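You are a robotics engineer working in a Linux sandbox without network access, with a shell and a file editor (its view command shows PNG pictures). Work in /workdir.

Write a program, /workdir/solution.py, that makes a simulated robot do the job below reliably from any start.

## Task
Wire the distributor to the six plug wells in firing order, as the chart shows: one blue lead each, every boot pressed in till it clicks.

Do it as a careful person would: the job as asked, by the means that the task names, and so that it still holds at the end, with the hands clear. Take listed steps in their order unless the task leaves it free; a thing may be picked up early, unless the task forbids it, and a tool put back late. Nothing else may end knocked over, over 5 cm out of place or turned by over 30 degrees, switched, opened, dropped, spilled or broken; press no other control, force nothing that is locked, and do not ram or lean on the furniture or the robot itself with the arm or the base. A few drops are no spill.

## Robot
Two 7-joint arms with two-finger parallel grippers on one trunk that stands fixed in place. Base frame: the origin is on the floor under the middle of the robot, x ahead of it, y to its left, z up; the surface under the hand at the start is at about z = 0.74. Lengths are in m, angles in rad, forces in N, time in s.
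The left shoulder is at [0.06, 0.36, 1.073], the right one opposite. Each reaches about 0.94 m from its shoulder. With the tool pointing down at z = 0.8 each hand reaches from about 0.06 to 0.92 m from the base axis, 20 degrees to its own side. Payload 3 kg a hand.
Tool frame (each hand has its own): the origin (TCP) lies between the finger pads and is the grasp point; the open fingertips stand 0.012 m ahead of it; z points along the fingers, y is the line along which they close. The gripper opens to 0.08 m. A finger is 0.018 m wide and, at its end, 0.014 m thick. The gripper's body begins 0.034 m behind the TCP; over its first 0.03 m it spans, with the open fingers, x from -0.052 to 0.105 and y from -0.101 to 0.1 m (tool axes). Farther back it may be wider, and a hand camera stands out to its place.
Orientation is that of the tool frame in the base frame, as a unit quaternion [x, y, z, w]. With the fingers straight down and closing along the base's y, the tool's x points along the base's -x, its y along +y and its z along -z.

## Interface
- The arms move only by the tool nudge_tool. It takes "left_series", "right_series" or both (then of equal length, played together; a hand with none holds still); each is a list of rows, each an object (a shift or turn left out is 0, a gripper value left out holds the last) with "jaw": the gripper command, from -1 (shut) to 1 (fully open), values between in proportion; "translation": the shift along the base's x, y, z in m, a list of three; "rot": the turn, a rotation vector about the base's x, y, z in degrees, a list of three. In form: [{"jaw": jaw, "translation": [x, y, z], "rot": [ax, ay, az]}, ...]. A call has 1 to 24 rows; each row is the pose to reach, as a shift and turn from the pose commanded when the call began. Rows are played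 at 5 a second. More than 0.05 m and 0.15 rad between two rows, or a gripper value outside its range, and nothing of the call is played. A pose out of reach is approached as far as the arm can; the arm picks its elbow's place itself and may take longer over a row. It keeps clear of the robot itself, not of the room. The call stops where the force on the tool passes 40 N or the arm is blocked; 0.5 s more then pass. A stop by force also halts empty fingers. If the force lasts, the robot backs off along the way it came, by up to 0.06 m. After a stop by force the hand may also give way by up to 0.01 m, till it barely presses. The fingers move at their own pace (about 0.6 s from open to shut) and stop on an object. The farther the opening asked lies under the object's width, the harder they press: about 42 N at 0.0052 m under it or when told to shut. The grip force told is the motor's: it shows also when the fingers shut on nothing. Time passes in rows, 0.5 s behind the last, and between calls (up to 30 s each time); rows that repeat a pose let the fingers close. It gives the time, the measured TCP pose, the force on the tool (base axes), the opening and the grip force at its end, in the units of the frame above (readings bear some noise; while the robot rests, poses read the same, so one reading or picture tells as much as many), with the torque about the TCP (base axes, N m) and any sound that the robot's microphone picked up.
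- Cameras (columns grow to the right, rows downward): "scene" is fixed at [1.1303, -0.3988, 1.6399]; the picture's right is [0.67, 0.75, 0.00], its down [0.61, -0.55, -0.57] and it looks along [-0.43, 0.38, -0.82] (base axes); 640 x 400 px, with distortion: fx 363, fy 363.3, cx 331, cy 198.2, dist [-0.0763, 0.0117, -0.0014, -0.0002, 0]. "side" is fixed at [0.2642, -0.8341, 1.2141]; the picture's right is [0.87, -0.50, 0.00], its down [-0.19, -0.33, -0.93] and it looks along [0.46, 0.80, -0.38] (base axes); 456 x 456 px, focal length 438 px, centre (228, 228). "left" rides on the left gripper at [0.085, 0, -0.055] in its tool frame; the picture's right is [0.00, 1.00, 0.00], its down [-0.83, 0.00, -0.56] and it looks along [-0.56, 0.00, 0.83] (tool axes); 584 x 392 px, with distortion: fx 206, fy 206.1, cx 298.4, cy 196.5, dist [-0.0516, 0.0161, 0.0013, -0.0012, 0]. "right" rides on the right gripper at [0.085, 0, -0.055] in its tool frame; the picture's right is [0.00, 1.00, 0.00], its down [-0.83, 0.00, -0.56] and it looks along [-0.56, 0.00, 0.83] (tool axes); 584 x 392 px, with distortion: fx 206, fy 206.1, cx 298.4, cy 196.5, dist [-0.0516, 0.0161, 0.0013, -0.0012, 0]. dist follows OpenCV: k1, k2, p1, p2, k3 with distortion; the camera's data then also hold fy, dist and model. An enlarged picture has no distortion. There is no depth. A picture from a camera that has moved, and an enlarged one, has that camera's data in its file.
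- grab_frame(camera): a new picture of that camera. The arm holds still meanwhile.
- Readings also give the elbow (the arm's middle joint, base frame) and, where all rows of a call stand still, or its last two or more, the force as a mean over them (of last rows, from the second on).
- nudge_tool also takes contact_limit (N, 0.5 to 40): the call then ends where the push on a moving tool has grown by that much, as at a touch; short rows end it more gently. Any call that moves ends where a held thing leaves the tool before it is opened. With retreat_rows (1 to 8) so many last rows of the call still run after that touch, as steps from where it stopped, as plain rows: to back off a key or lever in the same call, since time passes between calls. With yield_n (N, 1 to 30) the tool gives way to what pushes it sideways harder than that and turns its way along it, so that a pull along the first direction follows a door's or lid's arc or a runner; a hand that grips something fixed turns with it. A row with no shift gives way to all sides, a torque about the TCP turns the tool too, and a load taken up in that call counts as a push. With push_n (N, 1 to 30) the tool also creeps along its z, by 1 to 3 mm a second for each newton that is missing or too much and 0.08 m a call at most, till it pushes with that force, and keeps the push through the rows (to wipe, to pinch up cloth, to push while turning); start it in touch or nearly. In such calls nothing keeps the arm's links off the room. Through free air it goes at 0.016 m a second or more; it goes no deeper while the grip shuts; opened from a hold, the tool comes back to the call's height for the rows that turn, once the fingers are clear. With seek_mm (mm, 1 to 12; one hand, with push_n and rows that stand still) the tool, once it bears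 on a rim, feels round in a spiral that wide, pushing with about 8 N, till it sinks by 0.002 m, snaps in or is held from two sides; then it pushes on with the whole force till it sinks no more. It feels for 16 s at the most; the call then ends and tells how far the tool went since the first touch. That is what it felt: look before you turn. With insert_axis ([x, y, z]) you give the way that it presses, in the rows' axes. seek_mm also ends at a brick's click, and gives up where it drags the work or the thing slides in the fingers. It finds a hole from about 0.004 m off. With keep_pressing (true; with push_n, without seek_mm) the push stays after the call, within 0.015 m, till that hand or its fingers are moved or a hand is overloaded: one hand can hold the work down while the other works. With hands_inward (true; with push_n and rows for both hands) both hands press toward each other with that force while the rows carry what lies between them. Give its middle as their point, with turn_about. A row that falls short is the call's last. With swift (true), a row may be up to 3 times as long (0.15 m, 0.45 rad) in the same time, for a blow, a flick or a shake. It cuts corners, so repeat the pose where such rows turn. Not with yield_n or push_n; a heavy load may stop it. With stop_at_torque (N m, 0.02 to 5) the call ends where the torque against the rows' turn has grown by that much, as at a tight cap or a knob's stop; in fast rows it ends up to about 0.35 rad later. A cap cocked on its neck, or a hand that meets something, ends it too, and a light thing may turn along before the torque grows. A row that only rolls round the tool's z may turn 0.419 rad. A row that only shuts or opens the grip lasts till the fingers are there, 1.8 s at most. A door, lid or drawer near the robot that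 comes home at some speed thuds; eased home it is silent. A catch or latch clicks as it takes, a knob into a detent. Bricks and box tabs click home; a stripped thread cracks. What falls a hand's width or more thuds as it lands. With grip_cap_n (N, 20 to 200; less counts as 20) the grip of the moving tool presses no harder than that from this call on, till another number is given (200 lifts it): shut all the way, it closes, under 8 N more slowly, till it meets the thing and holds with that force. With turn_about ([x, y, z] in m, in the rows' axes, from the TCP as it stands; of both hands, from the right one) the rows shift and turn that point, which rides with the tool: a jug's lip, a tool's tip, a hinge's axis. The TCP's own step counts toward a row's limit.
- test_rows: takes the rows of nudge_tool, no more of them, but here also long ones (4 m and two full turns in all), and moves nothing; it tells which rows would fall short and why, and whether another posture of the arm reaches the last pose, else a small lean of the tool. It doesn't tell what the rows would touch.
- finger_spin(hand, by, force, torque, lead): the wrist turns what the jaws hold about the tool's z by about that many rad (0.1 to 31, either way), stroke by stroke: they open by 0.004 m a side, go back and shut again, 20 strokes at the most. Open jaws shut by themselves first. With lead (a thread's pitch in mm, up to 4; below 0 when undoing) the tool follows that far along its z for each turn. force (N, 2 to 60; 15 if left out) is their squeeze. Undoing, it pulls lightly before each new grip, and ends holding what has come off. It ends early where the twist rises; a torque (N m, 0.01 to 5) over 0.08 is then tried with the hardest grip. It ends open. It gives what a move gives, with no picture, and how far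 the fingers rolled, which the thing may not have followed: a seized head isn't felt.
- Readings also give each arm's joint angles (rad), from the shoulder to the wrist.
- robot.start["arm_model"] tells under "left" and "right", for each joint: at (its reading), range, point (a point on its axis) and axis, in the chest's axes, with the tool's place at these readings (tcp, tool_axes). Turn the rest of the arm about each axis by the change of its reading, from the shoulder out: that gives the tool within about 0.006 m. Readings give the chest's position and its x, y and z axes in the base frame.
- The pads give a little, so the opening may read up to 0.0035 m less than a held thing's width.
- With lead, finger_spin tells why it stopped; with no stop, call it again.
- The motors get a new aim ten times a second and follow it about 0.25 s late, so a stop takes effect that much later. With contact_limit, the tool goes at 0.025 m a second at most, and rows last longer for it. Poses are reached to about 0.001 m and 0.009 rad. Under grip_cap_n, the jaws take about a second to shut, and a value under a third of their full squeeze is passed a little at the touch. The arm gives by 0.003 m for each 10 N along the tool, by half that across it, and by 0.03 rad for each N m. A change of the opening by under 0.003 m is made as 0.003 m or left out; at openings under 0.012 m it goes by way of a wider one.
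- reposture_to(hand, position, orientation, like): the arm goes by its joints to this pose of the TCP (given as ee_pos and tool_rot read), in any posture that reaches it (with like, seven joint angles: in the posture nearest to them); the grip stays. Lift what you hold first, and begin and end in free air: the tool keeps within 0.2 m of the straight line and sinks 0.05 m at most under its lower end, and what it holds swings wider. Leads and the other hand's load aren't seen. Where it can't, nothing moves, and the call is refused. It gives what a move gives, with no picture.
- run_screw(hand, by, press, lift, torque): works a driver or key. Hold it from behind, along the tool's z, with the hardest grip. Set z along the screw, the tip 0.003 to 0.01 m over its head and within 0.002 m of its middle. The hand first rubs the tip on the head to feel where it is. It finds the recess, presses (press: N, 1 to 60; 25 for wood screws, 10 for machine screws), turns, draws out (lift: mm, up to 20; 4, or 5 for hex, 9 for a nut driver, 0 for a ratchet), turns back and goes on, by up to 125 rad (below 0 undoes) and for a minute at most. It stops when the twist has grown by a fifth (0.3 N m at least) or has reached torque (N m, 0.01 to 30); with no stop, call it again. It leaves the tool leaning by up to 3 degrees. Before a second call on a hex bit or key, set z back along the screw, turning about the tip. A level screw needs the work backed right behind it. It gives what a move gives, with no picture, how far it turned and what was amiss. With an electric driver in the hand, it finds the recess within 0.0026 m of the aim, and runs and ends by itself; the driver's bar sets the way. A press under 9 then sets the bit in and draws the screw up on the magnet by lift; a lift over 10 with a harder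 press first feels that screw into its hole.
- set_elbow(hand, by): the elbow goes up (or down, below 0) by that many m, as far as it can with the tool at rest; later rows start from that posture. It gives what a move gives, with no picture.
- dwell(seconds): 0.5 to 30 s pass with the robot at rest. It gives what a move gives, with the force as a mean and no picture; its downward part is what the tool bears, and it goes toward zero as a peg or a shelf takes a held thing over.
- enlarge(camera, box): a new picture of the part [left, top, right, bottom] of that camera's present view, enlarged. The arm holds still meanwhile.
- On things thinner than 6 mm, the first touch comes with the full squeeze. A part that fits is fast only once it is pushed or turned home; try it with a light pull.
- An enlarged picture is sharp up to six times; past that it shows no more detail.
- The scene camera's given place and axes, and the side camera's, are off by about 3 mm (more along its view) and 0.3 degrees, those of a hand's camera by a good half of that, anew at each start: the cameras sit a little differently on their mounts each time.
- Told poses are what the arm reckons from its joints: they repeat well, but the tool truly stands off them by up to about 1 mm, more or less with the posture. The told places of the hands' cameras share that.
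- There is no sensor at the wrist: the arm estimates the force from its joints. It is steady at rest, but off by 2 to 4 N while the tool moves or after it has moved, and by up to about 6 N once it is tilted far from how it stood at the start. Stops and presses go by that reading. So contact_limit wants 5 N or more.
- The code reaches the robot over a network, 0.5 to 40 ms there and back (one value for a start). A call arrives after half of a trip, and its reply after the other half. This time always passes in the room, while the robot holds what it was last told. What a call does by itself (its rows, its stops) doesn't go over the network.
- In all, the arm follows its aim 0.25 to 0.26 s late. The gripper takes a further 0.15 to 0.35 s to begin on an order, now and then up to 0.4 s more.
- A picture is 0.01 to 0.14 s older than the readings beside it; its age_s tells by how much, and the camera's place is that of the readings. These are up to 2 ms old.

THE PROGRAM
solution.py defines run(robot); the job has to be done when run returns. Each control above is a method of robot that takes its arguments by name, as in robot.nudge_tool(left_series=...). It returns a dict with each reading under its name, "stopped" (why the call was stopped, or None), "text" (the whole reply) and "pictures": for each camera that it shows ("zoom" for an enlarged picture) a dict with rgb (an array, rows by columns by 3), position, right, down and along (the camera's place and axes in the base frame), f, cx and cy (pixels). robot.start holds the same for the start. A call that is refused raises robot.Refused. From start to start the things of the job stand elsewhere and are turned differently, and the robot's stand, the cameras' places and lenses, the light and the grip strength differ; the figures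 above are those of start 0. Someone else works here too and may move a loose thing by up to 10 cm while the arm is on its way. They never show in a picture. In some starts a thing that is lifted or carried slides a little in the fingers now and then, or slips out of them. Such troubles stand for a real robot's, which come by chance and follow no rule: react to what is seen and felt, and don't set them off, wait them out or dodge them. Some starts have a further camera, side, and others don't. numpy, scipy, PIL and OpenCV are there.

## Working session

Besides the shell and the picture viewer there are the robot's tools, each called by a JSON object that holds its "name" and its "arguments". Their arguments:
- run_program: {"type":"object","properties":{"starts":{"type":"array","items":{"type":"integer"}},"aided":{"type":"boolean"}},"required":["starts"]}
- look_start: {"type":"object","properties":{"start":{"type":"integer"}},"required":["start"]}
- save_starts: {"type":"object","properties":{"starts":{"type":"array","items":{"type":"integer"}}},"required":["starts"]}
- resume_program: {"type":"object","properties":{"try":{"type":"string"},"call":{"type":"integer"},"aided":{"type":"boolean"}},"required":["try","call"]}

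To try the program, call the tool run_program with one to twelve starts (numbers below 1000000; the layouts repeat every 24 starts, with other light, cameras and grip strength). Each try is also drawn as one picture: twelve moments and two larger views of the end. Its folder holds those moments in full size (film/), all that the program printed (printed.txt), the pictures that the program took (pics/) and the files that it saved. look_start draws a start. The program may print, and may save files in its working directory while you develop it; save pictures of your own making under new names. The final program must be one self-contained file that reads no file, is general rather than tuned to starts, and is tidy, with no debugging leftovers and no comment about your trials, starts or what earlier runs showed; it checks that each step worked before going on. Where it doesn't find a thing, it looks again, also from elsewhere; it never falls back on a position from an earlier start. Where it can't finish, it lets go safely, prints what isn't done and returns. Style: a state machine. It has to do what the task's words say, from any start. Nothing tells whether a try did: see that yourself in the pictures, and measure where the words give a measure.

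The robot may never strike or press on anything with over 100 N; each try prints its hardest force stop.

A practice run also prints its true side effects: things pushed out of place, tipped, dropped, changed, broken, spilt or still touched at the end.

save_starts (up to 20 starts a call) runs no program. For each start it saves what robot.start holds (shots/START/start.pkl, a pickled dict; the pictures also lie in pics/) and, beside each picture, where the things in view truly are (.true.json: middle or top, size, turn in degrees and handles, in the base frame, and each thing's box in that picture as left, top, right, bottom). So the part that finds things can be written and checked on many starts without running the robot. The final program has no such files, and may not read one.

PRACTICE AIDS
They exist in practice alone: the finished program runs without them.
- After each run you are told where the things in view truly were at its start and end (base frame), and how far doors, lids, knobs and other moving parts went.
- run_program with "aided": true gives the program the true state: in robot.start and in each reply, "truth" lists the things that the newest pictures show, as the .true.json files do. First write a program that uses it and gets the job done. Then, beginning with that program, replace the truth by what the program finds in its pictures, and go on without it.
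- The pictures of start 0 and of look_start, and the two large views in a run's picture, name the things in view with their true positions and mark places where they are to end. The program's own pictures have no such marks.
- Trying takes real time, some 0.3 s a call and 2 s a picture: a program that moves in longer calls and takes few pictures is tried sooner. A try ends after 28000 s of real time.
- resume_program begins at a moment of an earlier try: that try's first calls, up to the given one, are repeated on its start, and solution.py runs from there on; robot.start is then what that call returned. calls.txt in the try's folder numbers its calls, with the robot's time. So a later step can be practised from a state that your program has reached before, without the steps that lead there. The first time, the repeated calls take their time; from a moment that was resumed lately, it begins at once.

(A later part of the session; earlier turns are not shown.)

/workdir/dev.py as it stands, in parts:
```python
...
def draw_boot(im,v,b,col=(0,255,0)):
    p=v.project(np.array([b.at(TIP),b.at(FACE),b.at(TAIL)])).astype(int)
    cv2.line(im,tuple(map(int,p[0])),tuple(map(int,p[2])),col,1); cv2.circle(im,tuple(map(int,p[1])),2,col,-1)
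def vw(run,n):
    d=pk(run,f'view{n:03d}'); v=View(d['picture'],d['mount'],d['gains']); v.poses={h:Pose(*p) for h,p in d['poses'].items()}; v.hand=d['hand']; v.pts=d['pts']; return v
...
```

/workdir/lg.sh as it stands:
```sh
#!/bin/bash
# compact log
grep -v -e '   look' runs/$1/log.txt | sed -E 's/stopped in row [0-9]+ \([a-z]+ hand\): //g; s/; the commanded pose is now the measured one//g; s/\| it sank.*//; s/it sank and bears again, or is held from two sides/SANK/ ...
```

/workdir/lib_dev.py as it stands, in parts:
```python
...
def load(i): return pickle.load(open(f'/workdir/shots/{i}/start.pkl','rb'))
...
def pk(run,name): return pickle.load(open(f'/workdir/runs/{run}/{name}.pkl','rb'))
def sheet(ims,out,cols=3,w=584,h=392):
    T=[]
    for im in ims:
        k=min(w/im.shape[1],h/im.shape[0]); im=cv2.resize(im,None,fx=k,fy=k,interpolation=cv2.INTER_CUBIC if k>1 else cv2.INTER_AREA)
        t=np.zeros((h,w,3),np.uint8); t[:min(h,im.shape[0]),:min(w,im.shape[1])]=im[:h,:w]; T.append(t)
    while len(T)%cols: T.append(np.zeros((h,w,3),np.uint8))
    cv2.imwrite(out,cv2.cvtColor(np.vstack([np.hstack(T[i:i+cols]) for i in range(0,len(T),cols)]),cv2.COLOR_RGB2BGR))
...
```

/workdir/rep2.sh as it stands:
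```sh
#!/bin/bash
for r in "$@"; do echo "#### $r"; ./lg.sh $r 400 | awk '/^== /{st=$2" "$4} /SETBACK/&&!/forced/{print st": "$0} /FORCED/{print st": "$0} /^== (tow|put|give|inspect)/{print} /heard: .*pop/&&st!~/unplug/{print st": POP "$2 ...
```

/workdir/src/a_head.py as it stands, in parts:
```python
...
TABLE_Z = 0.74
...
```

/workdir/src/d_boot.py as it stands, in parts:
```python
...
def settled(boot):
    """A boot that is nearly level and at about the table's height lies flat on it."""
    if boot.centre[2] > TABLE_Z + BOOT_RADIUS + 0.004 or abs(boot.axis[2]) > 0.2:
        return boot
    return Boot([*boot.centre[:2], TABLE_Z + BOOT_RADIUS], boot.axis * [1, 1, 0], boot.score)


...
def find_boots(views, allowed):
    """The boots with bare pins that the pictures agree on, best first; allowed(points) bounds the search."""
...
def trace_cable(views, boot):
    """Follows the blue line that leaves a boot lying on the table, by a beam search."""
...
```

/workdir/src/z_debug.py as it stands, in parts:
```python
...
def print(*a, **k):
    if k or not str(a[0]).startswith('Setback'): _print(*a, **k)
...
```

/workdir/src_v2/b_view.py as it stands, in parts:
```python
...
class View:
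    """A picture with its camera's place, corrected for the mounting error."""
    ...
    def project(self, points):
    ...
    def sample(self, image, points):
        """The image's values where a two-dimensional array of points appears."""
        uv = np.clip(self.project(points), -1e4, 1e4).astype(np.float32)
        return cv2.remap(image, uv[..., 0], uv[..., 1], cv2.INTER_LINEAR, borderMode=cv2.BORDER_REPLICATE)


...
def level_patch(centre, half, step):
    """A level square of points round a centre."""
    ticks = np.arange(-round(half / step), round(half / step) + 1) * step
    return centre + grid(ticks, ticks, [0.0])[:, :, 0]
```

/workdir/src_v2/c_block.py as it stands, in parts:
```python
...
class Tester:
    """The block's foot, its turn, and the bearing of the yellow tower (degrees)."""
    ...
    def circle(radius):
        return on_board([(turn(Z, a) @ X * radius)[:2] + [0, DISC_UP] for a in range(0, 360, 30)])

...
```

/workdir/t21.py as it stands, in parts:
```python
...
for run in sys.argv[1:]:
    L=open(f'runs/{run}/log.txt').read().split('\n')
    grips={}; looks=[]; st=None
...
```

{"name": "run_program", "arguments": {"starts": [55,52,49,66,67,68,69,70]}}

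```text
start 55: the program ran to its end; ended at 711 s after 439 calls; force stops 0; side effects: none; picture: runs/023_start55/film.png
truly, at the start (base frame, m): ignition lead middle [0.577, -0.325, 0.745]; lead boot middle [0.426, -0.325, 0.749], turned -88.0 degrees; lead boot middle [0.727, -0.312, 0.749], turned -88.0 degrees; ignition lead middle [0.578, -0.402, 0.745]; lead boot middle [0.427, -0.4, 0.749], turned -88.0 degrees; lead boot middle [0.728, -0.391, 0.749], turned -88.0 degrees; ignition lead middle [0.58, -0.503, 0.745]; lead boot middle [0.439, -0.449, 0.749], turned -108.0 degrees; lead boot middle [0.725, -0.544, 0.749], turned -108.0 degrees; ignition lead middle [0.703, 0.101, 0.745]; lead boot middle [0.553, 0.081, 0.749], turned -85.0 degrees; lead boot middle [0.853, 0.107, 0.749], turned -85.0 degrees; ignition lead middle [0.587, 0.138, 0.745]; lead boot middle [0.436, 0.141, 0.749], turned -94.0 degrees; lead boot middle [0.737, 0.122, 0.749], turned -94.0 degrees; ignition lead middle [0.644, 0.239, 0.745]
truly, at the end (base frame, m): ignition lead middle [0.647, -0.072, 0.919]; lead boot middle [0.59, -0.142, 0.854], turned -103.0 degrees; lead boot middle [0.69, -0.002, 0.842], turned 50.0 degrees; ignition lead middle [0.66, -0.168, 0.922]; lead boot middle [0.63, -0.238, 0.842], turned 55.0 degrees; lead boot middle [0.669, -0.097, 0.854], turned 53.0 degrees; ignition lead middle [0.667, -0.199, 0.929]; lead boot middle [0.69, -0.239, 0.842], turned -1.0 degrees; lead boot middle [0.63, -0.166, 0.854], turned 56.0 degrees; ignition lead middle [0.588, -0.167, 0.924]; lead boot middle [0.59, -0.098, 0.854], turned -85.0 degrees; lead boot middle [0.57, -0.239, 0.842], turned -175.0 degrees; ignition lead middle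 [0.66, -0.073, 0.92]; lead boot middle [0.63, -0.002, 0.842], turned 122.0 degrees; lead boot middle [0.669, -0.143, 0.854], turned 117.0 degrees; ignition lead middle [0.603, -0.034, 0.929]
All six leads are plugged in.
plugged 12 states 68 real 1378

start 52: the program ran to its end; ended at 718 s after 450 calls; force stops 0; side effects: none; picture: runs/023_start52/film.png
truly, at the start (base frame, m): ignition lead middle [0.592, -0.164, 0.745]; lead boot middle [0.443, -0.142, 0.749], turned -96.0 degrees; lead boot middle [0.742, -0.173, 0.749], turned -96.0 degrees; ignition lead middle [0.595, -0.251, 0.745]; lead boot middle [0.445, -0.263, 0.749], turned -83.0 degrees; lead boot middle [0.743, -0.226, 0.749], turned -83.0 degrees; ignition lead middle [0.666, -0.36, 0.745]; lead boot middle [0.517, -0.337, 0.749], turned -96.0 degrees; lead boot middle [0.816, -0.37, 0.749], turned -96.0 degrees; ignition lead middle [0.732, 0.211, 0.745]; lead boot middle [0.583, 0.234, 0.749], turned -101.0 degrees; lead boot middle [0.879, 0.178, 0.749], turned -100.0 degrees; ignition lead middle [0.577, 0.276, 0.745]; lead boot middle [0.428, 0.294, 0.749], turned -96.0 degrees; lead boot middle [0.721, 0.236, 0.749], turned -106.0 degrees; ignition lead middle [0.713, 0.313, 0.745]
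truly, at the end (base frame, m): ignition lead middle [0.664, -0.05, 0.928]; lead boot middle [0.69, -0.089, 0.842], turned -62.0 degrees; lead boot middle [0.63, -0.016, 0.854], turned 115.0 degrees; ignition lead middle [0.659, -0.018, 0.923]; lead boot middle [0.63, -0.088, 0.842], turned 0.0 degrees; lead boot middle [0.67, 0.053, 0.854], turned 53.0 degrees; ignition lead middle [0.478, 0.287, 0.748]; lead boot middle [0.521, 0.143, 0.75], turned -165.0 degrees; lead boot middle [0.449, 0.435, 0.75], turned -166.0 degrees; ignition lead middle [0.603, 0.115, 0.929]; lead boot middle [0.57, 0.149, 0.842], turned 139.0 degrees; lead boot middle [0.629, 0.076, 0.854], turned 117.0 degrees; ignition lead middle [0.517, -0.076, 0.782]; lead boot middle [0.481, 0.066, 0.751], turned 12.0 degrees; lead boot middle [0.563, -0.217, 0.776], turned 20.0 degrees; ignition lead middle [0.657, 0.08, 0.924]
Not plugged: tower 1, well 1, tower 6, well 6
plugged 8 states 88 real 1107

start 49: the program ran to its end; ended at 839 s after 511 calls; force stops 0; side effects: none; picture: runs/023_start49/film.png
truly, at the start (base frame, m): ignition lead middle [0.489, -0.299, 0.745]; lead boot middle [0.338, -0.305, 0.749], turned -88.0 degrees; lead boot middle [0.636, -0.272, 0.749], turned -80.0 degrees; ignition lead middle [0.492, -0.402, 0.745]; lead boot middle [0.347, -0.361, 0.749], turned -100.0 degrees; lead boot middle [0.637, -0.445, 0.749], turned -112.0 degrees; ignition lead middle [0.605, -0.319, 0.749]; lead boot middle [0.465, -0.262, 0.749], turned -107.0 degrees; lead boot middle [0.746, -0.371, 0.749], turned -115.0 degrees; ignition lead middle [0.508, 0.137, 0.745]; lead boot middle [0.359, 0.117, 0.749], turned -87.0 degrees; lead boot middle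 [0.658, 0.157, 0.749], turned -78.0 degrees; ignition lead middle [0.478, 0.221, 0.745]; lead boot middle [0.327, 0.212, 0.749], turned -89.0 degrees; lead boot middle [0.628, 0.218, 0.749], turned -89.0 degrees; ignition lead middle [0.614, 0.254, 0.745]
truly, at the end (base frame, m): ignition lead middle [0.562, -0.118, 0.922]; lead boot middle [0.53, -0.188, 0.842], turned -32.0 degrees; lead boot middle [0.57, -0.048, 0.854], turned 86.0 degrees; ignition lead middle [0.567, -0.149, 0.929]; lead boot middle [0.59, -0.189, 0.842], turned 56.0 degrees; lead boot middle [0.529, -0.116, 0.854], turned 55.0 degrees; ignition lead middle [0.484, -0.119, 0.924]; lead boot middle [0.47, -0.189, 0.842], turned 49.0 degrees; lead boot middle [0.49, -0.047, 0.854], turned 26.0 degrees; ignition lead middle [0.541, -0.019, 0.919]; lead boot middle [0.59, 0.048, 0.842], turned 72.0 degrees; lead boot middle [0.49, -0.092, 0.854], turned -135.0 degrees; ignition lead middle [0.56, -0.022, 0.92]; lead boot middle [0.53, 0.049, 0.842], turned 128.0 degrees; lead boot middle [0.569, -0.093, 0.854], turned 118.0 degrees; ignition lead middle [0.505, 0.015, 0.929]
All six leads are plugged in.
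plugged 12 states 84 real 1499

start 66: the program ran to its end; ended at 828 s after 513 calls; force stops 0; side effects: none; picture: runs/023_start66/film.png
truly, at the start (base frame, m): ignition lead middle [0.626, -0.354, 0.745]; lead boot middle [0.476, -0.339, 0.749], turned -93.0 degrees; lead boot middle [0.777, -0.357, 0.749], turned -94.0 degrees; ignition lead middle [0.673, -0.451, 0.745]; lead boot middle [0.531, -0.4, 0.749], turned -107.0 degrees; lead boot middle [0.818, -0.489, 0.749], turned -107.0 degrees; ignition lead middle [0.575, -0.489, 0.748]; lead boot middle [0.424, -0.484, 0.75], turned 86.0 degrees; lead boot middle [0.725, -0.504, 0.75], turned 87.0 degrees; ignition lead middle [0.579, 0.089, 0.745]; lead boot middle [0.429, 0.073, 0.749], turned -86.0 degrees; lead boot middle [0.729, 0.093, 0.749], turned -86.0 degrees; ignition lead middle [0.596, 0.145, 0.745]; lead boot middle [0.446, 0.132, 0.749], turned -88.0 degrees; lead boot middle [0.747, 0.145, 0.749], turned -88.0 degrees; ignition lead middle [0.613, 0.224, 0.745]
truly, at the end (base frame, m): ignition lead middle [0.664, -0.2, 0.929]; lead boot middle [0.69, -0.238, 0.842], turned 54.0 degrees; lead boot middle [0.63, -0.166, 0.854], turned 55.0 degrees; ignition lead middle [0.658, -0.169, 0.923]; lead boot middle [0.63, -0.238, 0.842], turned 0.0 degrees; lead boot middle [0.67, -0.098, 0.854], turned 53.0 degrees; ignition lead middle [0.575, -0.17, 0.924]; lead boot middle [0.59, -0.097, 0.854], turned -87.0 degrees; lead boot middle [0.57, -0.239, 0.842], turned -147.0 degrees; ignition lead middle [0.646, -0.068, 0.92]; lead boot middle [0.63, -0.002, 0.842], turned 26.0 degrees; lead boot middle [0.67, -0.143, 0.854], turned -123.0 degrees; ignition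 lead middle [0.644, -0.073, 0.92]; lead boot middle [0.69, -0.002, 0.842], turned 124.0 degrees; lead boot middle [0.59, -0.142, 0.854], turned 124.0 degrees; ignition lead middle [0.608, -0.034, 0.928]
All six leads are plugged in.
plugged 12 states 84 real 1542

start 67: the program ran to its end; ended at 814 s after 513 calls; force stops 0; side effects: ig lead a is still touched; picture: runs/023_start67/film.png
truly, at the start (base frame, m): ignition lead middle [0.551, -0.249, 0.745]; lead boot middle [0.401, -0.236, 0.749], turned -92.0 degrees; lead boot middle [0.702, -0.25, 0.749], turned -93.0 degrees; ignition lead middle [0.473, -0.223, 0.745]; lead boot middle [0.323, -0.213, 0.749], turned -91.0 degrees; lead boot middle [0.624, -0.22, 0.749], turned -91.0 degrees; ignition lead middle [0.627, -0.372, 0.745]; lead boot middle [0.485, -0.423, 0.749], turned -68.0 degrees; lead boot middle [0.764, -0.31, 0.749], turned -68.0 degrees; ignition lead middle [0.53, 0.209, 0.745]; lead boot middle [0.381, 0.191, 0.749], turned -85.0 degrees; lead boot middle [0.681, 0.215, 0.749], turned -85.0 degrees; ignition lead middle [0.537, 0.274, 0.745]; lead boot middle [0.387, 0.259, 0.749], turned -86.0 degrees; lead boot middle [0.688, 0.278, 0.749], turned -86.0 degrees; ignition lead middle [0.471, 0.338, 0.745]
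truly, at the end (base frame, m): ignition lead middle [0.567, -0.099, 0.929]; lead boot middle [0.59, -0.138, 0.842], turned 0.0 degrees; lead boot middle [0.53, -0.066, 0.854], turned 56.0 degrees; ignition lead middle [0.562, -0.069, 0.922]; lead boot middle [0.53, -0.138, 0.842], turned 1.0 degrees; lead boot middle [0.57, 0.002, 0.854], turned 50.0 degrees; ignition lead middle [0.43, -0.13, 0.793]; lead boot middle [0.384, -0.256, 0.829], turned 124.0 degrees; lead boot middle [0.422, 0.013, 0.752], turned -172.0 degrees; ignition lead middle [0.504, 0.065, 0.929]; lead boot middle [0.47, 0.099, 0.842], turned 153.0 degrees; lead boot middle [0.529, 0.025, 0.854], turned 121.0 degrees; ignition lead middle [0.561, 0.027, 0.919]; lead boot middle [0.53, 0.099, 0.842], turned -177.0 degrees; lead boot middle [0.569, -0.043, 0.854], turned 113.0 degrees; ignition lead middle [0.551, 0.026, 0.92]
Not plugged: tower 1, well 1
plugged 10 states 99 real 1438

start 68: the program ran to its end; ended at 928 s after 571 calls; force stops 1, the hardest at 60 N; side effects: none; picture: runs/023_start68/film.png
truly, at the start (base frame, m): ignition lead middle [0.526, -0.158, 0.745]; lead boot middle [0.381, -0.12, 0.749], turned -102.0 degrees; lead boot middle [0.675, -0.183, 0.749], turned -102.0 degrees; ignition lead middle [0.612, -0.263, 0.745]; lead boot middle [0.462, -0.26, 0.749], turned -89.0 degrees; lead boot middle [0.763, -0.254, 0.749], turned -89.0 degrees; ignition lead middle [0.552, -0.342, 0.745]; lead boot middle [0.402, -0.33, 0.749], turned -92.0 degrees; lead boot middle [0.703, -0.341, 0.749], turned -92.0 degrees; ignition lead middle [0.523, 0.225, 0.745]; lead boot middle [0.373, 0.217, 0.749], turned -89.0 degrees; lead boot middle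 [0.674, 0.221, 0.749], turned -89.0 degrees; ignition lead middle [0.627, 0.289, 0.745]; lead boot middle [0.477, 0.293, 0.749], turned -94.0 degrees; lead boot middle [0.777, 0.272, 0.749], turned -94.0 degrees; ignition lead middle [0.62, 0.379, 0.745]
truly, at the end (base frame, m): ignition lead middle [0.524, -0.023, 0.923]; lead boot middle [0.52, -0.088, 0.842], turned 152.0 degrees; lead boot middle [0.54, 0.053, 0.854], turned -67.0 degrees; ignition lead middle [0.593, 0.082, 0.918]; lead boot middle [0.541, 0.008, 0.854], turned -170.0 degrees; lead boot middle [0.64, 0.148, 0.842], turned 65.0 degrees; ignition lead middle [0.611, -0.019, 0.923]; lead boot middle [0.58, -0.088, 0.842], turned 0.0 degrees; lead boot middle [0.62, 0.052, 0.854], turned 53.0 degrees; ignition lead middle [0.606, -0.058, 0.928]; lead boot middle [0.58, -0.016, 0.854], turned 66.0 degrees; lead boot middle [0.64, -0.088, 0.842], turned 30.0 degrees; ignition lead middle [0.556, 0.114, 0.929]; lead boot middle [0.521, 0.148, 0.842], turned 144.0 degrees; lead boot middle [0.579, 0.076, 0.854], turned 121.0 degrees; ignition lead middle [0.611, 0.077, 0.922]
All six leads are plugged in.
plugged 12 states 97 real 1904

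start 69: the program ran to its end; ended at 746 s after 452 calls; force stops 0; side effects: none; picture: runs/023_start69/film.png
truly, at the start (base frame, m): ignition lead middle [0.624, -0.192, 0.745]; lead boot middle [0.479, -0.236, 0.749], turned -68.0 degrees; lead boot middle [0.769, -0.15, 0.749], turned -79.0 degrees; ignition lead middle [0.588, -0.192, 0.747]; lead boot middle [0.454, -0.122, 0.751], turned -25.0 degrees; lead boot middle [0.723, -0.26, 0.751], turned 150.0 degrees; ignition lead middle [0.596, -0.337, 0.745]; lead boot middle [0.454, -0.285, 0.749], turned -108.0 degrees; lead boot middle [0.741, -0.377, 0.749], turned -108.0 degrees; ignition lead middle [0.642, 0.252, 0.745]; lead boot middle [0.492, 0.243, 0.749], turned -89.0 degrees; lead boot middle [0.793, 0.248, 0.749], turned -89.0 degrees; ignition lead middle [0.59, 0.327, 0.745]; lead boot middle [0.44, 0.32, 0.749], turned -90.0 degrees; lead boot middle [0.741, 0.321, 0.749], turned -90.0 degrees; ignition lead middle [0.68, 0.373, 0.745]
truly, at the end (base frame, m): ignition lead middle [0.661, -0.017, 0.921]; lead boot middle [0.631, -0.088, 0.842], turned 60.0 degrees; lead boot middle [0.67, 0.053, 0.854], turned 58.0 degrees; ignition lead middle [0.667, -0.048, 0.929]; lead boot middle [0.69, -0.088, 0.842], turned 3.0 degrees; lead boot middle [0.63, -0.016, 0.854], turned 50.0 degrees; ignition lead middle [0.643, 0.081, 0.92]; lead boot middle [0.59, 0.008, 0.854], turned -50.0 degrees; lead boot middle [0.69, 0.148, 0.842], turned -50.0 degrees; ignition lead middle [0.595, 0.116, 0.929]; lead boot middle [0.57, 0.148, 0.842], turned 42.0 degrees; lead boot middle [0.63, 0.076, 0.854], turned -128.0 degrees; ignition lead middle [0.577, -0.018,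 0.924]; lead boot middle [0.57, -0.088, 0.842], turned 30.0 degrees; lead boot middle [0.59, 0.053, 0.854], turned 70.0 degrees; ignition lead middle [0.663, 0.076, 0.921]
All six leads are plugged in.
plugged 12 states 72 real 1435

start 70: the program ran to its end; ended at 1000 s after 615 calls; force stops 0; side effects: none; picture: runs/023_start70/film.png
truly, at the start (base frame, m): ignition lead middle [0.528, -0.127, 0.745]; lead boot middle [0.382, -0.089, 0.749], turned -102.0 degrees; lead boot middle [0.676, -0.152, 0.749], turned -102.0 degrees; ignition lead middle [0.678, -0.199, 0.745]; lead boot middle [0.527, -0.195, 0.749], turned -89.0 degrees; lead boot middle [0.828, -0.19, 0.749], turned -89.0 degrees; ignition lead middle [0.622, -0.267, 0.745]; lead boot middle [0.472, -0.284, 0.749], turned -81.0 degrees; lead boot middle [0.77, -0.237, 0.749], turned -81.0 degrees; ignition lead middle [0.533, 0.277, 0.745]; lead boot middle [0.382, 0.267, 0.749], turned -89.0 degrees; lead boot middle [0.683, 0.275, 0.749], turned -89.0 degrees; ignition lead middle [0.54, 0.348, 0.745]; lead boot middle [0.39, 0.348, 0.749], turned -92.0 degrees; lead boot middle [0.691, 0.336, 0.749], turned -92.0 degrees; ignition lead middle [0.539, 0.438, 0.745]
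truly, at the end (base frame, m): ignition lead middle [0.521, 0.027, 0.922]; lead boot middle [0.52, -0.038, 0.842], turned -176.0 degrees; lead boot middle [0.54, 0.103, 0.854], turned -84.0 degrees; ignition lead middle [0.617, 0.002, 0.929]; lead boot middle [0.64, -0.038, 0.842], turned -1.0 degrees; lead boot middle [0.58, 0.034, 0.854], turned 58.0 degrees; ignition lead middle [0.609, 0.032, 0.922]; lead boot middle [0.58, -0.038, 0.842], turned 58.0 degrees; lead boot middle [0.619, 0.103, 0.854], turned 51.0 degrees; ignition lead middle [0.555, 0.166, 0.929]; lead boot middle [0.52, 0.199, 0.842], turned 179.0 degrees; lead boot middle [0.579, 0.126, 0.854], turned 121.0 degrees; ignition lead middle [0.607, 0.128, 0.921]; lead boot middle [0.58, 0.199, 0.842], turned 126.0 degrees; lead boot middle [0.62, 0.057, 0.854], turned 179.0 degrees; ignition lead middle [0.594, 0.13, 0.918]
All six leads are plugged in.
plugged 12 states 103 real 1989
```

```bash
cd /workdir && ./rep2.sh 023_start52 023_start67 023_start68 | grep -v FORCED
```

```text
#### 023_start52
== tow lead 4 call 205 t 323
tow 4: SETBACK 209 the fingers closed on nothing 
== tow lead 4 call 219 t 348
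tow 4: SETBACK 223 the fingers closed on nothing 
== tow lead 4 call 232 t 371
== tow lead 6 call 325 t 530
tow 6: SETBACK 329 the fingers closed on nothing 
== tow lead 6 call 339 t 556
tow 6: SETBACK 343 the fingers closed on nothing 
== tow lead 6 call 353 t 581
tow 6: SETBACK 357 the fingers closed on nothing 
== tow lead 6 call 367 t 606
tow 6: SETBACK 371 the fingers closed on nothing 
== tow lead 6 call 380 t 628
tow 6: SETBACK 388 the arm fell short 
recover 6: SETBACK 391 the arm fell short 
recover 6: SETBACK 394 the arm fell short 
recover 6: SETBACK 397 the arm fell short 
recover 6: SETBACK 400 the arm fell short 
recover 6: SETBACK 403 the arm fell short 
recover 6: SETBACK 406 the arm fell short 
recover 6: SETBACK 409 the arm fell short 
recover 6: SETBACK 412 the arm fell short 
recover 6: SETBACK 415 the arm fell short 
recover 6: SETBACK 418 the arm fell short 
recover 6: SETBACK 421 the arm fell short 
recover 6: SETBACK 424 the arm fell short 
recover 6: SETBACK 427 the arm fell short 
recover 6: SETBACK 430 the arm fell short 
recover 6: SETBACK 433 the arm fell short 
recover 6: SETBACK 436 the arm fell short 
recover 6: SETBACK 439 the arm fell short 
recover 6: SETBACK 442 the arm fell short 
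recover 6: SETBACK 445 the arm fell short 
== give_up lead 6 call 445 t 713
recover 6: SETBACK 448 the arm fell short 
#### 023_start67
== tow lead 3 call 144 t 226
== tow lead 4 call 217 t 343
== tow lead 6 call 309 t 497
tow 6: SETBACK 313 the fingers closed on nothing 
== tow lead 6 call 323 t 522
tow 6: SETBACK 326 TOUCH
== tow lead 6 call 335 t 543
catch 6: SETBACK 376 no hanging boot was seen 
== tow lead 1 call 418 t 684
tow 1: SETBACK 422 the fingers closed on nothing 
== tow lead 1 call 432 t 710
tow 1: SETBACK 436 the fingers closed on nothing 
== tow lead 1 call 445 t 732
tow 1: SETBACK 451 the arm fell short 
recover 1: SETBACK 454 the arm fell short 
recover 1: SETBACK 457 the arm fell short 
recover 1: SETBACK 460 the arm fell short 
recover 1: SETBACK 463 the arm fell short 
recover 1: SETBACK 466 the arm fell short 
recover 1: SETBACK 469 the arm fell short 
recover 1: SETBACK 472 the arm fell short 
recover 1: SETBACK 475 the arm fell short 
recover 1: SETBACK 478 the arm fell short 
recover 1: SETBACK 481 the arm fell short 
recover 1: SETBACK 484 the arm fell short 
recover 1: SETBACK 487 the arm fell short 
recover 1: SETBACK 490 the arm fell short 
recover 1: SETBACK 493 the arm fell short 
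recover 1: SETBACK 496 the arm fell short 
recover 1: SETBACK 499 the arm fell short 
recover 1: SETBACK 502 the arm fell short 
recover 1: SETBACK 505 the arm fell short 
recover 1: SETBACK 508 the arm fell short 
== give_up lead 1 call 508 t 809
recover 1: SETBACK 511 the arm fell short 
#### 023_start68
pick 2: SETBACK 28 the held thing left the tool 
pick 2: SETBACK 43 the held thing left the tool 
catch 3: SETBACK 207 the fingers did not close on a boot 
== tow lead 6 call 327 t 523
tow 6: SETBACK 332 FORCE at 60 N 
plug_tower 6: SETBACK 379 the right hand's grip will not do 
plug_tower 6: SETBACK 401 the left hand's grip will not do 
plug_tower 1: SETBACK 464 the left hand's grip will not do 
plug_tower 1: SETBACK 511 the left hand's grip will not do 
catch 1: SETBACK 525 the fingers did not close on a boot 
== inspect lead 1 call 561 t 911
```

```bash
cd /workdir && ./rep2.sh 023_start55 023_start49 023_start66 023_start69 023_start70 | grep -v FORCED
```

```text
#### 023_start55
== tow lead 1 call 336 t 532
== inspect lead 1 call 429 t 693
#### 023_start49
== tow lead 6 call 289 t 464
== tow lead 1 call 363 t 581
== tow lead 1 call 395 t 635
tow 1: SETBACK 399 the fingers closed on nothing 
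== tow lead 1 call 409 t 660
tow 1: SETBACK 413 the fingers closed on nothing 
== tow lead 1 call 423 t 685
tow 1: SETBACK 427 the fingers closed on nothing 
== tow lead 1 call 437 t 709
tow 1: SETBACK 440 TOUCH
== tow lead 1 call 449 t 730
== inspect lead 1 call 501 t 821
#### 023_start66
pick 5: SETBACK 105 the fingers did not close on a boot 
recover 5: SETBACK 108 the arm fell short 
catch 5: SETBACK 133 the fingers did not close on a boot 
== tow lead 1 call 405 t 641
tow 1: SETBACK 408 TOUCH
== tow lead 1 call 418 t 663
tow 1: SETBACK 421 TOUCH
== tow lead 1 call 431 t 686
tow 1: SETBACK 434 TOUCH
== tow lead 1 call 444 t 709
== inspect lead 1 call 503 t 811
#### 023_start69
== tow lead 3 call 169 t 271
plug_tower 4: SETBACK 265 the right hand's grip will not do 
== inspect lead 1 call 442 t 729
#### 023_start70
plug_tower 5: SETBACK 128 the right hand's grip will not do 
plug_tower 5: SETBACK 151 the right hand's grip will not do 
== tow lead 6 call 315 t 498
tow 6: SETBACK 318 TOUCH
== tow lead 6 call 328 t 521
tow 6: SETBACK 331 TOUCH
== tow lead 6 call 341 t 543
tow 6: SETBACK 344 TOUCH
== tow lead 6 call 354 t 566
tow 6: SETBACK 357 TOUCH
== tow lead 6 call 367 t 589
catch 6: SETBACK 424 the fingers did not close on a boot 
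plug_tower 6: SETBACK 446 the left hand's grip will not do 
plug_tower 6: SETBACK 467 the held thing left the tool 
plug_tower 6: SETBACK 489 the right hand's grip will not do 
== inspect lead 1 call 605 t 983
```

```bash
cd /workdir && ./lg.sh 023_start52 300 | awk '/== find_lead lead 6/{p=1} p{print; n++} n>62{exit}'
```

```text
== find_lead lead 6 call 319 t 525
   boot [0.4996 0.2017 0.7498] [0.12 0.99 0.04] 0.77
   boot [0.4814 0.0641 0.7526] [-0.23  0.96 -0.13] 0.64
== tow lead 6 call 325 t 530
   plan right [0.4814 0.0641 0.749 ] [-0.24  0.97 -0.  ] 0.64 tcp [ 0.49   -0.1995  0.7525] z [ 0.  0. -1.] x [-0.08 -1.    0.  ] 0.0178
   grip 329 right 0 -> 0.0 27.1 F [-0.5, -1.3, 1.7]
   SETBACK 329 the fingers closed on nothing {'left': (([0.5099, 0.3591, 1.0596]), 0.0249, [2.2, -0.2, 0.0]), 'right': (([ 0.4905, -0.1995,  0.7522]), 0.0, [-0.5, -1.3, 1.7])}
== recover lead 6 call 329 t 541
   grip 331 right 0.025 -> 0.025 0.3 F [-0.5, -1.3, 1.7]
== find_lead lead 6 call 333 t 550
   boot [0.4997 0.2014 0.75  ] [0.12 0.99 0.02] 0.78
   boot [0.4813 0.0636 0.7524] [-0.24  0.96 -0.15] 0.63
== tow lead 6 call 339 t 556
   plan right [0.4813 0.0636 0.749 ] [-0.24  0.97 -0.  ] 0.63 tcp [ 0.4905 -0.1704  0.7548] z [-0.01  0.31 -0.95] x [ 0.04 -0.95 -0.31] 0.0178
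   grip 343 right 0 -> 0.0 26.9 F [-0.3, -1.5, 0.2]
   SETBACK 343 the fingers closed on nothing {'left': (([0.5092, 0.3593, 1.0595]), 0.0249, [1.1, -1.0, 0.7]), 'right': (([ 0.4905, -0.1697,  0.7542]), 0.0, [-0.3, -1.5, 0.2])}
== recover lead 6 call 343 t 566
   grip 345 right 0.025 -> 0.025 0.0 F [-0.3, -1.5, 0.2]
== find_lead lead 6 call 347 t 575
   boot [0.4993 0.2022 0.7518] [0.12 0.99 0.02] 0.78
   boot [0.481  0.0648 0.7535] [-0.24  0.96 -0.12] 0.63
== tow lead 6 call 353 t 581
   plan right [0.481  0.0648 0.7535] [-0.24  0.96 -0.12] 0.63 tcp [ 0.491  -0.1987  0.7525] z [ 0.  0. -1.] x [ 0.03 -1.    0.  ] 0.0178
   grip 357 right 0 -> 0.0 27.1 F [-0.6, -1.0, -0.2]
   SETBACK 357 the fingers closed on nothing {'left': (([0.5089, 0.359 , 1.0592]), 0.0249, [1.4, -1.3, 0.8]), 'right': (([ 0.4914, -0.1987,  0.753 ]), 0.0, [-0.6, -1.0, -0.2])}
== recover lead 6 call 357 t 592
   grip 359 right 0.025 -> 0.025 0.2 F [-0.7, -1.0, -0.2]
== find_lead lead 6 call 361 t 601
   boot [0.4995 0.2016 0.75  ] [0.12 0.99 0.02] 0.79
   boot [0.4812 0.0638 0.7531] [-0.24  0.96 -0.14] 0.62
== tow lead 6 call 367 t 606
   plan right [0.4812 0.0638 0.7531] [-0.24  0.96 -0.14] 0.62 tcp [ 0.4882 -0.1418  0.7548] z [ 0.12  0.28 -0.95] x [-0.37 -0.88 -0.31] 0.02803366480432233
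   grip 371 right 0 -> 0.0 26.8 F [-1.3, 0.5, 0.1]
   SETBACK 371 the fingers closed on nothing {'left': (([0.5088, 0.3591, 1.0589]), 0.0249, [1.3, 0.0, -0.1]), 'right': (([ 0.4882, -0.1429,  0.7548]), 0.0, [-1.3, 0.5, 0.1])}
== recover lead 6 call 371 t 617
   grip 373 right 0.025 -> 0.025 0.0 F [-1.3, 0.5, 0.1]
== find_lead lead 6 call 375 t 626
   boot [0.5001 0.2016 0.7494] [0.12 0.99 0.05] 0.78
   boot [0.4818 0.0641 0.7526] [-0.23  0.97 -0.12] 0.64
== tow lead 6 call 380 t 628
   plan left [0.5001 0.2016 0.749 ] [0.12 0.99 0.  ] 0.78 tcp [0.4985 0.2034 0.7548] z [ 0.21 -0.23 -0.95] x [-0.65  0.69 -0.31] 0.06812327947250814
   grip 384 left 0 -> 0.0287 29.7 F [-0.4, 0.3, 2.0]
   grip 386 left 0.0286 -> 0.0357 34.6 F [-0.1, -1.3, 1.0]
   ! 388 ['l'] None left hand out of reach, approached as far as the arm can: row 6 (row 6: joint 5, 6 at its end (1 is at the shoulder); short by 0.041 m and 0.0 rad)
   SETBACK 388 the arm fell short {'left': (([0.458 , 0.3391, 0.9869]), 0.0356, [0.4, -0.5, -0.2]), 'right': (([ 0.5103, -0.3008,  1.0593]), 0.025, [-0.2, -2.5, -1.8])}
== recover lead 6 call 388 t 650
   ! 390 ['l'] None heard: thud
   grip 390 left 0.0356 -> 0.0356 0.1 F [0.0, -0.5, 0.4]
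   ! 391 ['l'] None left hand out of reach, approached as far as the arm can: row 2 (row 2: joint 5, 6 at its end (1 is at the shoulder); short by 0.013 m and 0.0 rad)
   SETBACK 391 the arm fell short {'left': (([0.456 , 0.3389, 0.99  ]), 0.0356, [1.6, 0.1, 0.2]), 'right': (([ 0.5103, -0.3007,  1.0593]), 0.025, [0.6, 0.0, -1.4])}
== recover lead 6 call 391 t 654
   grip 393 left 0.0356 -> 0.0356 0.1 F [1.6, 0.4, 0.4]
   ! 394 ['l'] None left hand out of reach, approached as far as the arm can: row 2 (row 2: joint 5, 6 at its end (1 is at the shoulder); short by 0.013 m and 0.0 rad)
   SETBACK 394 the arm fell short {'left': (([0.4537, 0.3388, 0.9937]), 0.0356, [0.1, -0.3, 0.2]), 'right': (([ 0.5102, -0.3007,  1.0593]), 0.025, [-1.1, -0.2, -0.9])}
== recover lead 6 call 394 t 657
   grip 396 left 0.0356 -> 0.0356 0.1 F [-0.1, -0.2, 0.4]
   ! 397 ['l'] None left hand out of reach, approached as far as the arm can: row 2 (row 2: joint 5, 6 at its end (1 is at the shoulder); short by 0.012 m and 0.017 rad)
   SETBACK 397 the arm fell short {'left': (([0.4505, 0.3394, 0.9992]), 0.0356, [0.2, -1.6, 0.4]), 'right': (([ 0.5101, -0.3007,  1.0594]), 0.025, [-0.3, 0.1, -2.1])}
== recover lead 6 call 397 t 661
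   grip 399 left 0.0356 -> 0.0356 0.1 F [0.1, -1.3, 0.3]
   ! 400 ['l'] None left hand out of reach, approached as far as the arm can: row 2 (row 2: joint 5, 6 at its end (1 is at the shoulder); short by 0.012 m and 0.017 rad)
   SETBACK 400 the arm fell short {'left': (([0.4473, 0.3393, 1.0037]), 0.0356, [0.3, -1.3, -0.5]), 'right': (([ 0.5102, -0.3006,  1.0594]), 0.025, [0.1, -0.3, -1.0])}
== recover lead 6 call 400 t 664
```

```bash
cd /workdir && ./lg.sh 023_start67 300 | awk '/== tow lead 1 call 445/{p=1} p{print; n++} n>10{exit}'; echo; ./lg.sh 023_start68 330 | awk '/== find_lead lead 6 call 31/{p=1} p{print; n++} n>12{exit}'; ./lg.sh 023_start68 330 | grep -A6 'tow lead 6'; ./lg.sh 023_start66 300 | grep -A5 'SETBACK 105'
```

```text
== tow lead 1 call 445 t 732
   plan right [ 0.3751 -0.0827  0.749 ] [-0.21 -0.98  0.  ] 0.74 tcp [ 0.3729 -0.0839  0.7548] z [ 0.27  0.14 -0.95] x [-0.84 -0.44 -0.31] 0.06812327947250814
   grip 449 right 0 -> 0.0178 42.4 F [-0.2, -0.9, 0.4]
   ! 451 ['r'] None right hand out of reach, approached as far as the arm can: row 6 (row 6: the arm would meet the robot's body; short by 0.016 m and 0.035 rad)
   SETBACK 451 the arm fell short {'left': (([0.4108, 0.311 , 1.0586]), 0.025, [-1.3, -0.9, 0.1]), 'right': (([ 0.3787, -0.2561,  0.8333]), 0.0178, [1.7, -1.0, -0.1])}
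== recover lead 1 call 451 t 749
   grip 453 right 0.025 -> 0.0251 1.8 F [2.0, -1.8, 0.1]
   ! 454 ['r'] None right hand out of reach, approached as far as the arm can: row 1 (row 1: the arm would meet the robot's body; short by 0.006 m and 0.0 rad)
   SETBACK 454 the arm fell short {'left': (([0.4108, 0.3111, 1.0585]), 0.025, [-1.2, -0.7, 0.1]), 'right': (([ 0.3787, -0.2559,  0.8334]), 0.0251, [2.1, -1.9, 0.2])}
== recover lead 1 call 454 t 752
   grip 456 right 0.0251 -> 0.0251 2.5 F [1.9, -1.6, 0.1]

== tow lead 6 call 327 t 523
   plan left [0.4629 0.1568 0.749 ] [0.1  0.99 0.  ] 0.68 tcp [0.4556 0.0125 0.7548] z [ 0.28  0.13 -0.95] x [-0.86 -0.41 -0.31] 0.049143448784811104
   grip 331 left 0 -> 0.0056 27.7 F [-2.8, -0.8, 5.4]
   ! 332 ['l'] the force on the tool passed its limit at 60 N (the readings are from after the stop) the force on the tool passed its limit at 60 N (the readings are from after the stop)
   SETBACK 332 the force on the tool passed its limit at 60 N (the readings are from after the stop) {'left': (([0.4996, 0.1247, 0.8338]), 0.0054, [-3.5, -4.7, -1.4]), 'right': (([ 0.4613, -0.3005,  1.059 ]), 0.0248, [1.0, -0.5, 0.5])}
== recover lead 6 call 332 t 538
   grip 334 left 0.025 -> 0.0245 0.1 F [-1.3, 0.8, -1.8]
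   SETBACK 105 the fingers did not close on a boot {'left': (([0.4773, 0.2007, 0.7718]), 0.0, [3.0, 0.2, 14.6]), 'right': (([ 0.5099, -0.449 ,  1.0586]), 0.0246, [-1.6, -0.3, 0.8])}
== recover lead 5 call 105 t 163
   grip 107 left 0.025 -> 0.025 0.1 F [3.6, 0.9, 0.3]
   SETBACK 108 the arm fell short {'left': (([0.4929, 0.201 , 0.8344]), 0.025, [2.8, -0.8, 0.7]), 'right': (([ 0.5102, -0.4488,  1.0585]), 0.0246, [-0.9, 0.9, 1.1])}
== recover lead 5 call 108 t 168
   grip 110 left 0.025 -> 0.025 0.0 F [2.6, -0.7, 0.7]
```

```bash
cd /workdir && cat > t26.py <<'EOF'
from dev import *
import re
ims=[]
for a in sys.argv[1:]:
    run,call=a.split(':'); run='023_start'+run if len(run)<4 else run
    L=open(f'runs/{run}/log.txt').read().split('\n')
    i=next(i for i,l in enumerate(L) if re.match(rf'== (tow|pick) lead \d call {call} ',l))
    ns=[int(l.split()[1]) for l in L[:i] if l.startswith('   look')][-2:]
    tcp=np.array([float(x) for x in re.search(r'tcp \[(.*?)\]',L[i+1]).group(1).split()])
    views=[vw(run,n) for n in ns]
    boots=[settled(b) for b in find_boots(views, lambda p: (p[:, 2] > TABLE_Z - 0.01) & (p[:, 2] < TABLE_Z + 0.27))]
    for v,n in zip(views,ns):
        im=v.picture['rgb'].copy()
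        for b in boots:
            draw_boot(im,v,b)
            for p in v.project(trace_cable(views,b)): cv2.circle(im,(int(p[0]),int(p[1])),1,(255,0,255),-1)
        p=v.project(tcp-0.01*Z); cv2.circle(im,(int(p[0]),int(p[1])),6,(255,0,0),2)
        cv2.putText(im,f'{a} {n}',(5,25),0,0.8,(255,255,0),2); ims.append(im)
sheet(ims,'v/a.png',4,480,322)
EOF
python t26.py 52:205 52:325 67:309 67:418 49:395 66:405 70:315 67:323
```

```text
(no output)
```

View /workdir/v/a.png

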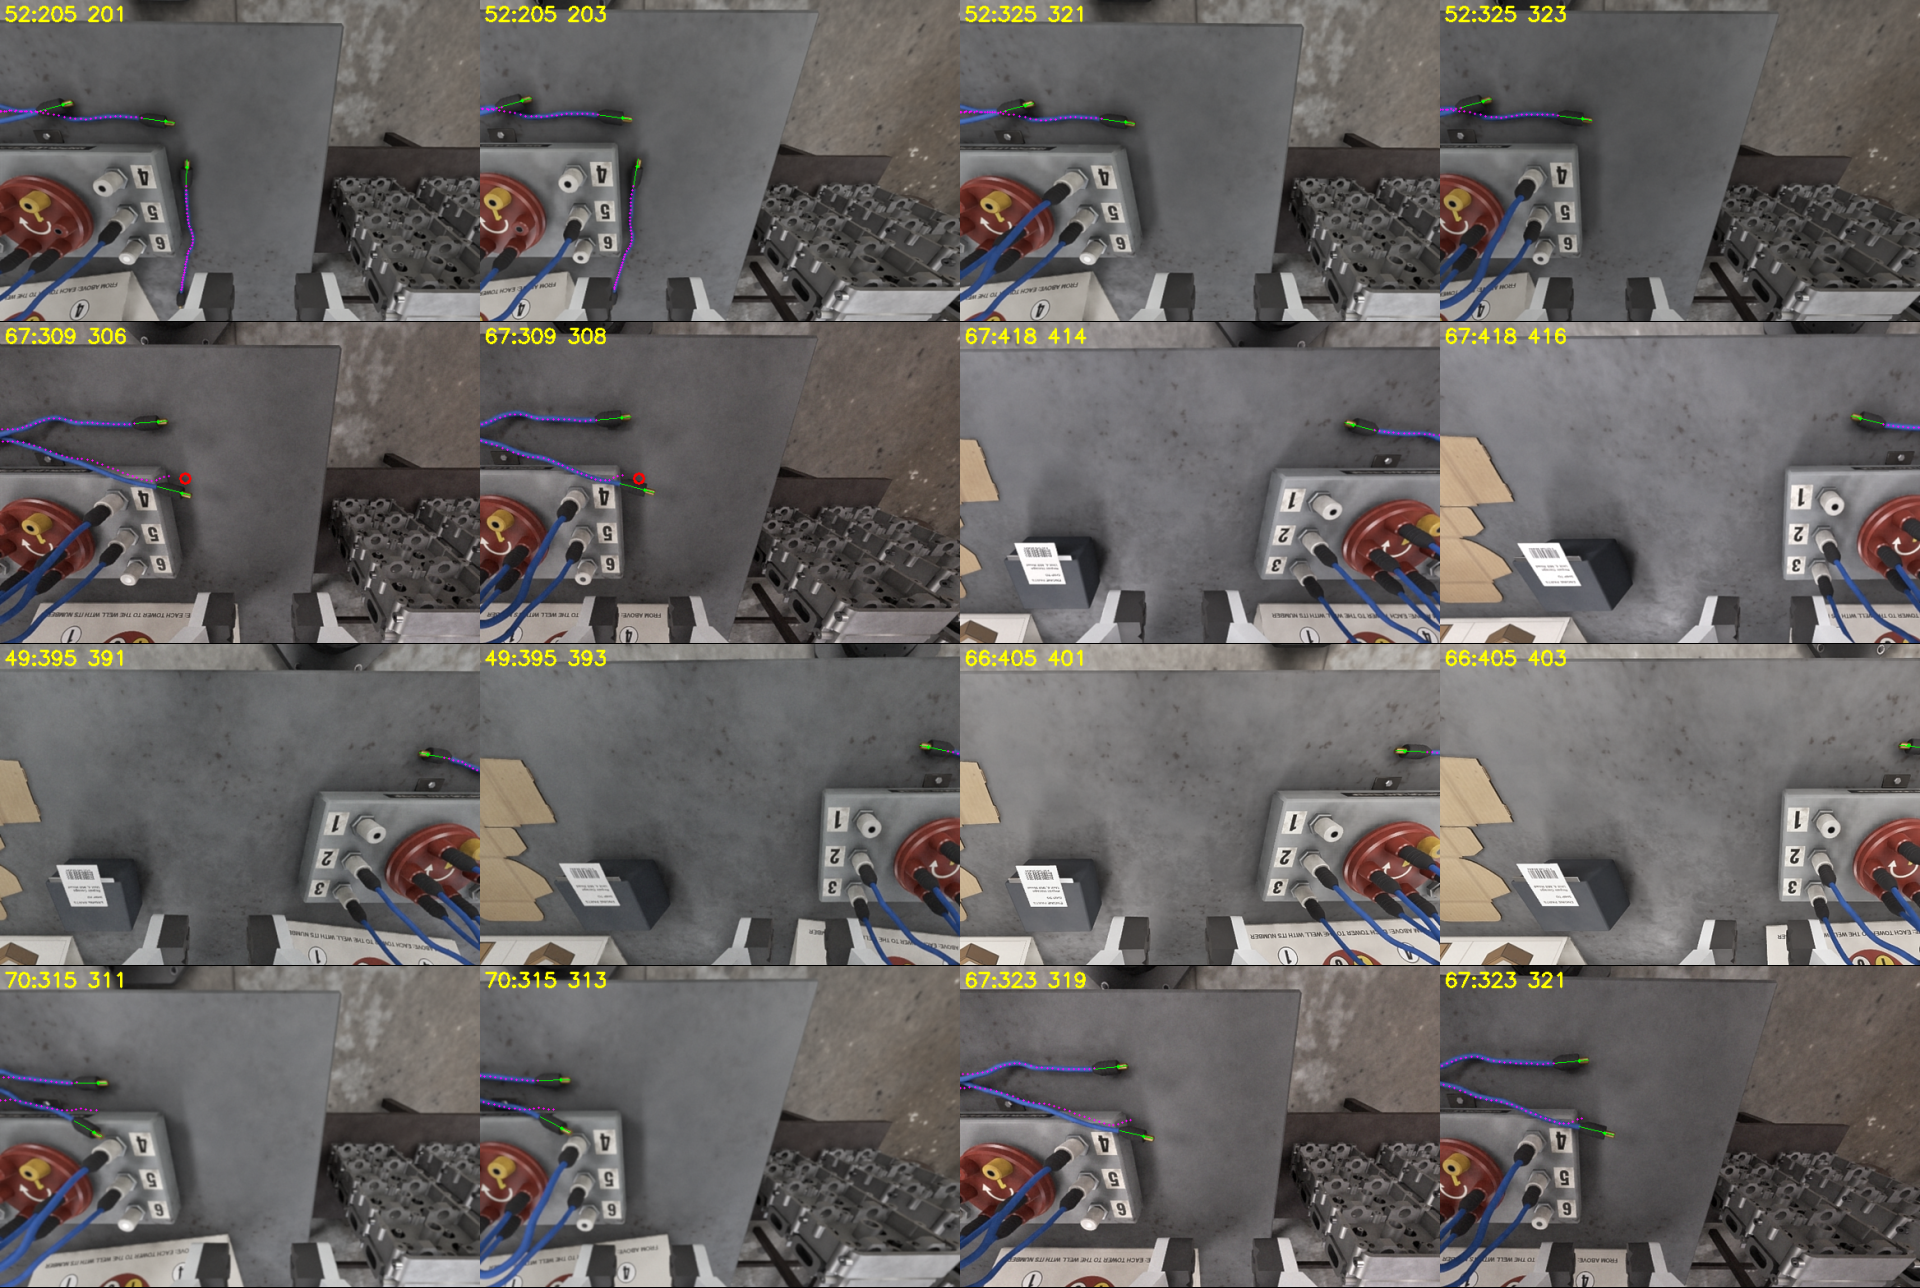

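```bash
cd /workdir && cat > t27.py <<'EOF'
from dev import *
run='023_start67'
st=sorted(glob.glob(f'runs/{run}/state*.pkl'))[1]; T=Tester(*pickle.load(open(st,'rb'))['tester']); print(T.foot,T.yaw)
ims=[]
for n in (306,308):
    v=vw(run,n); P=level_patch(T.foot+[-0.11,0,0.002],0.05,0.00025); im=v.sample(v.picture['rgb'],P).copy()
    for k in range(0,401,40): cv2.line(im,(k,0),(k,8),(255,255,0),1); cv2.line(im,(0,k),(8,k),(255,255,0),1)
    ims.append(im)
S=pk(run,'start')['pictures']
for k in S:
    if k in('scene','side'):
        v=View(S[k]); P=level_patch(T.foot+[0,0,0.002],0.25,0.00125); ims.append(v.sample(v.picture['rgb'],P))
ns=sorted(int(f.split('view')[1][:-4]) for f in glob.glob(f'runs/{run}/view*.pkl'))[1:5]
for n in ns:
    v=vw(run,n); P=level_patch(T.foot+[0,0,0.002],0.25,0.00125); ims.append(v.sample(v.picture['rgb'],P))
sheet(ims,'v/a.png',4,401,401)
EOF
python t27.py
```

```text
[ 0.5307 -0.0189  0.7401] 0.11891487686050706
```

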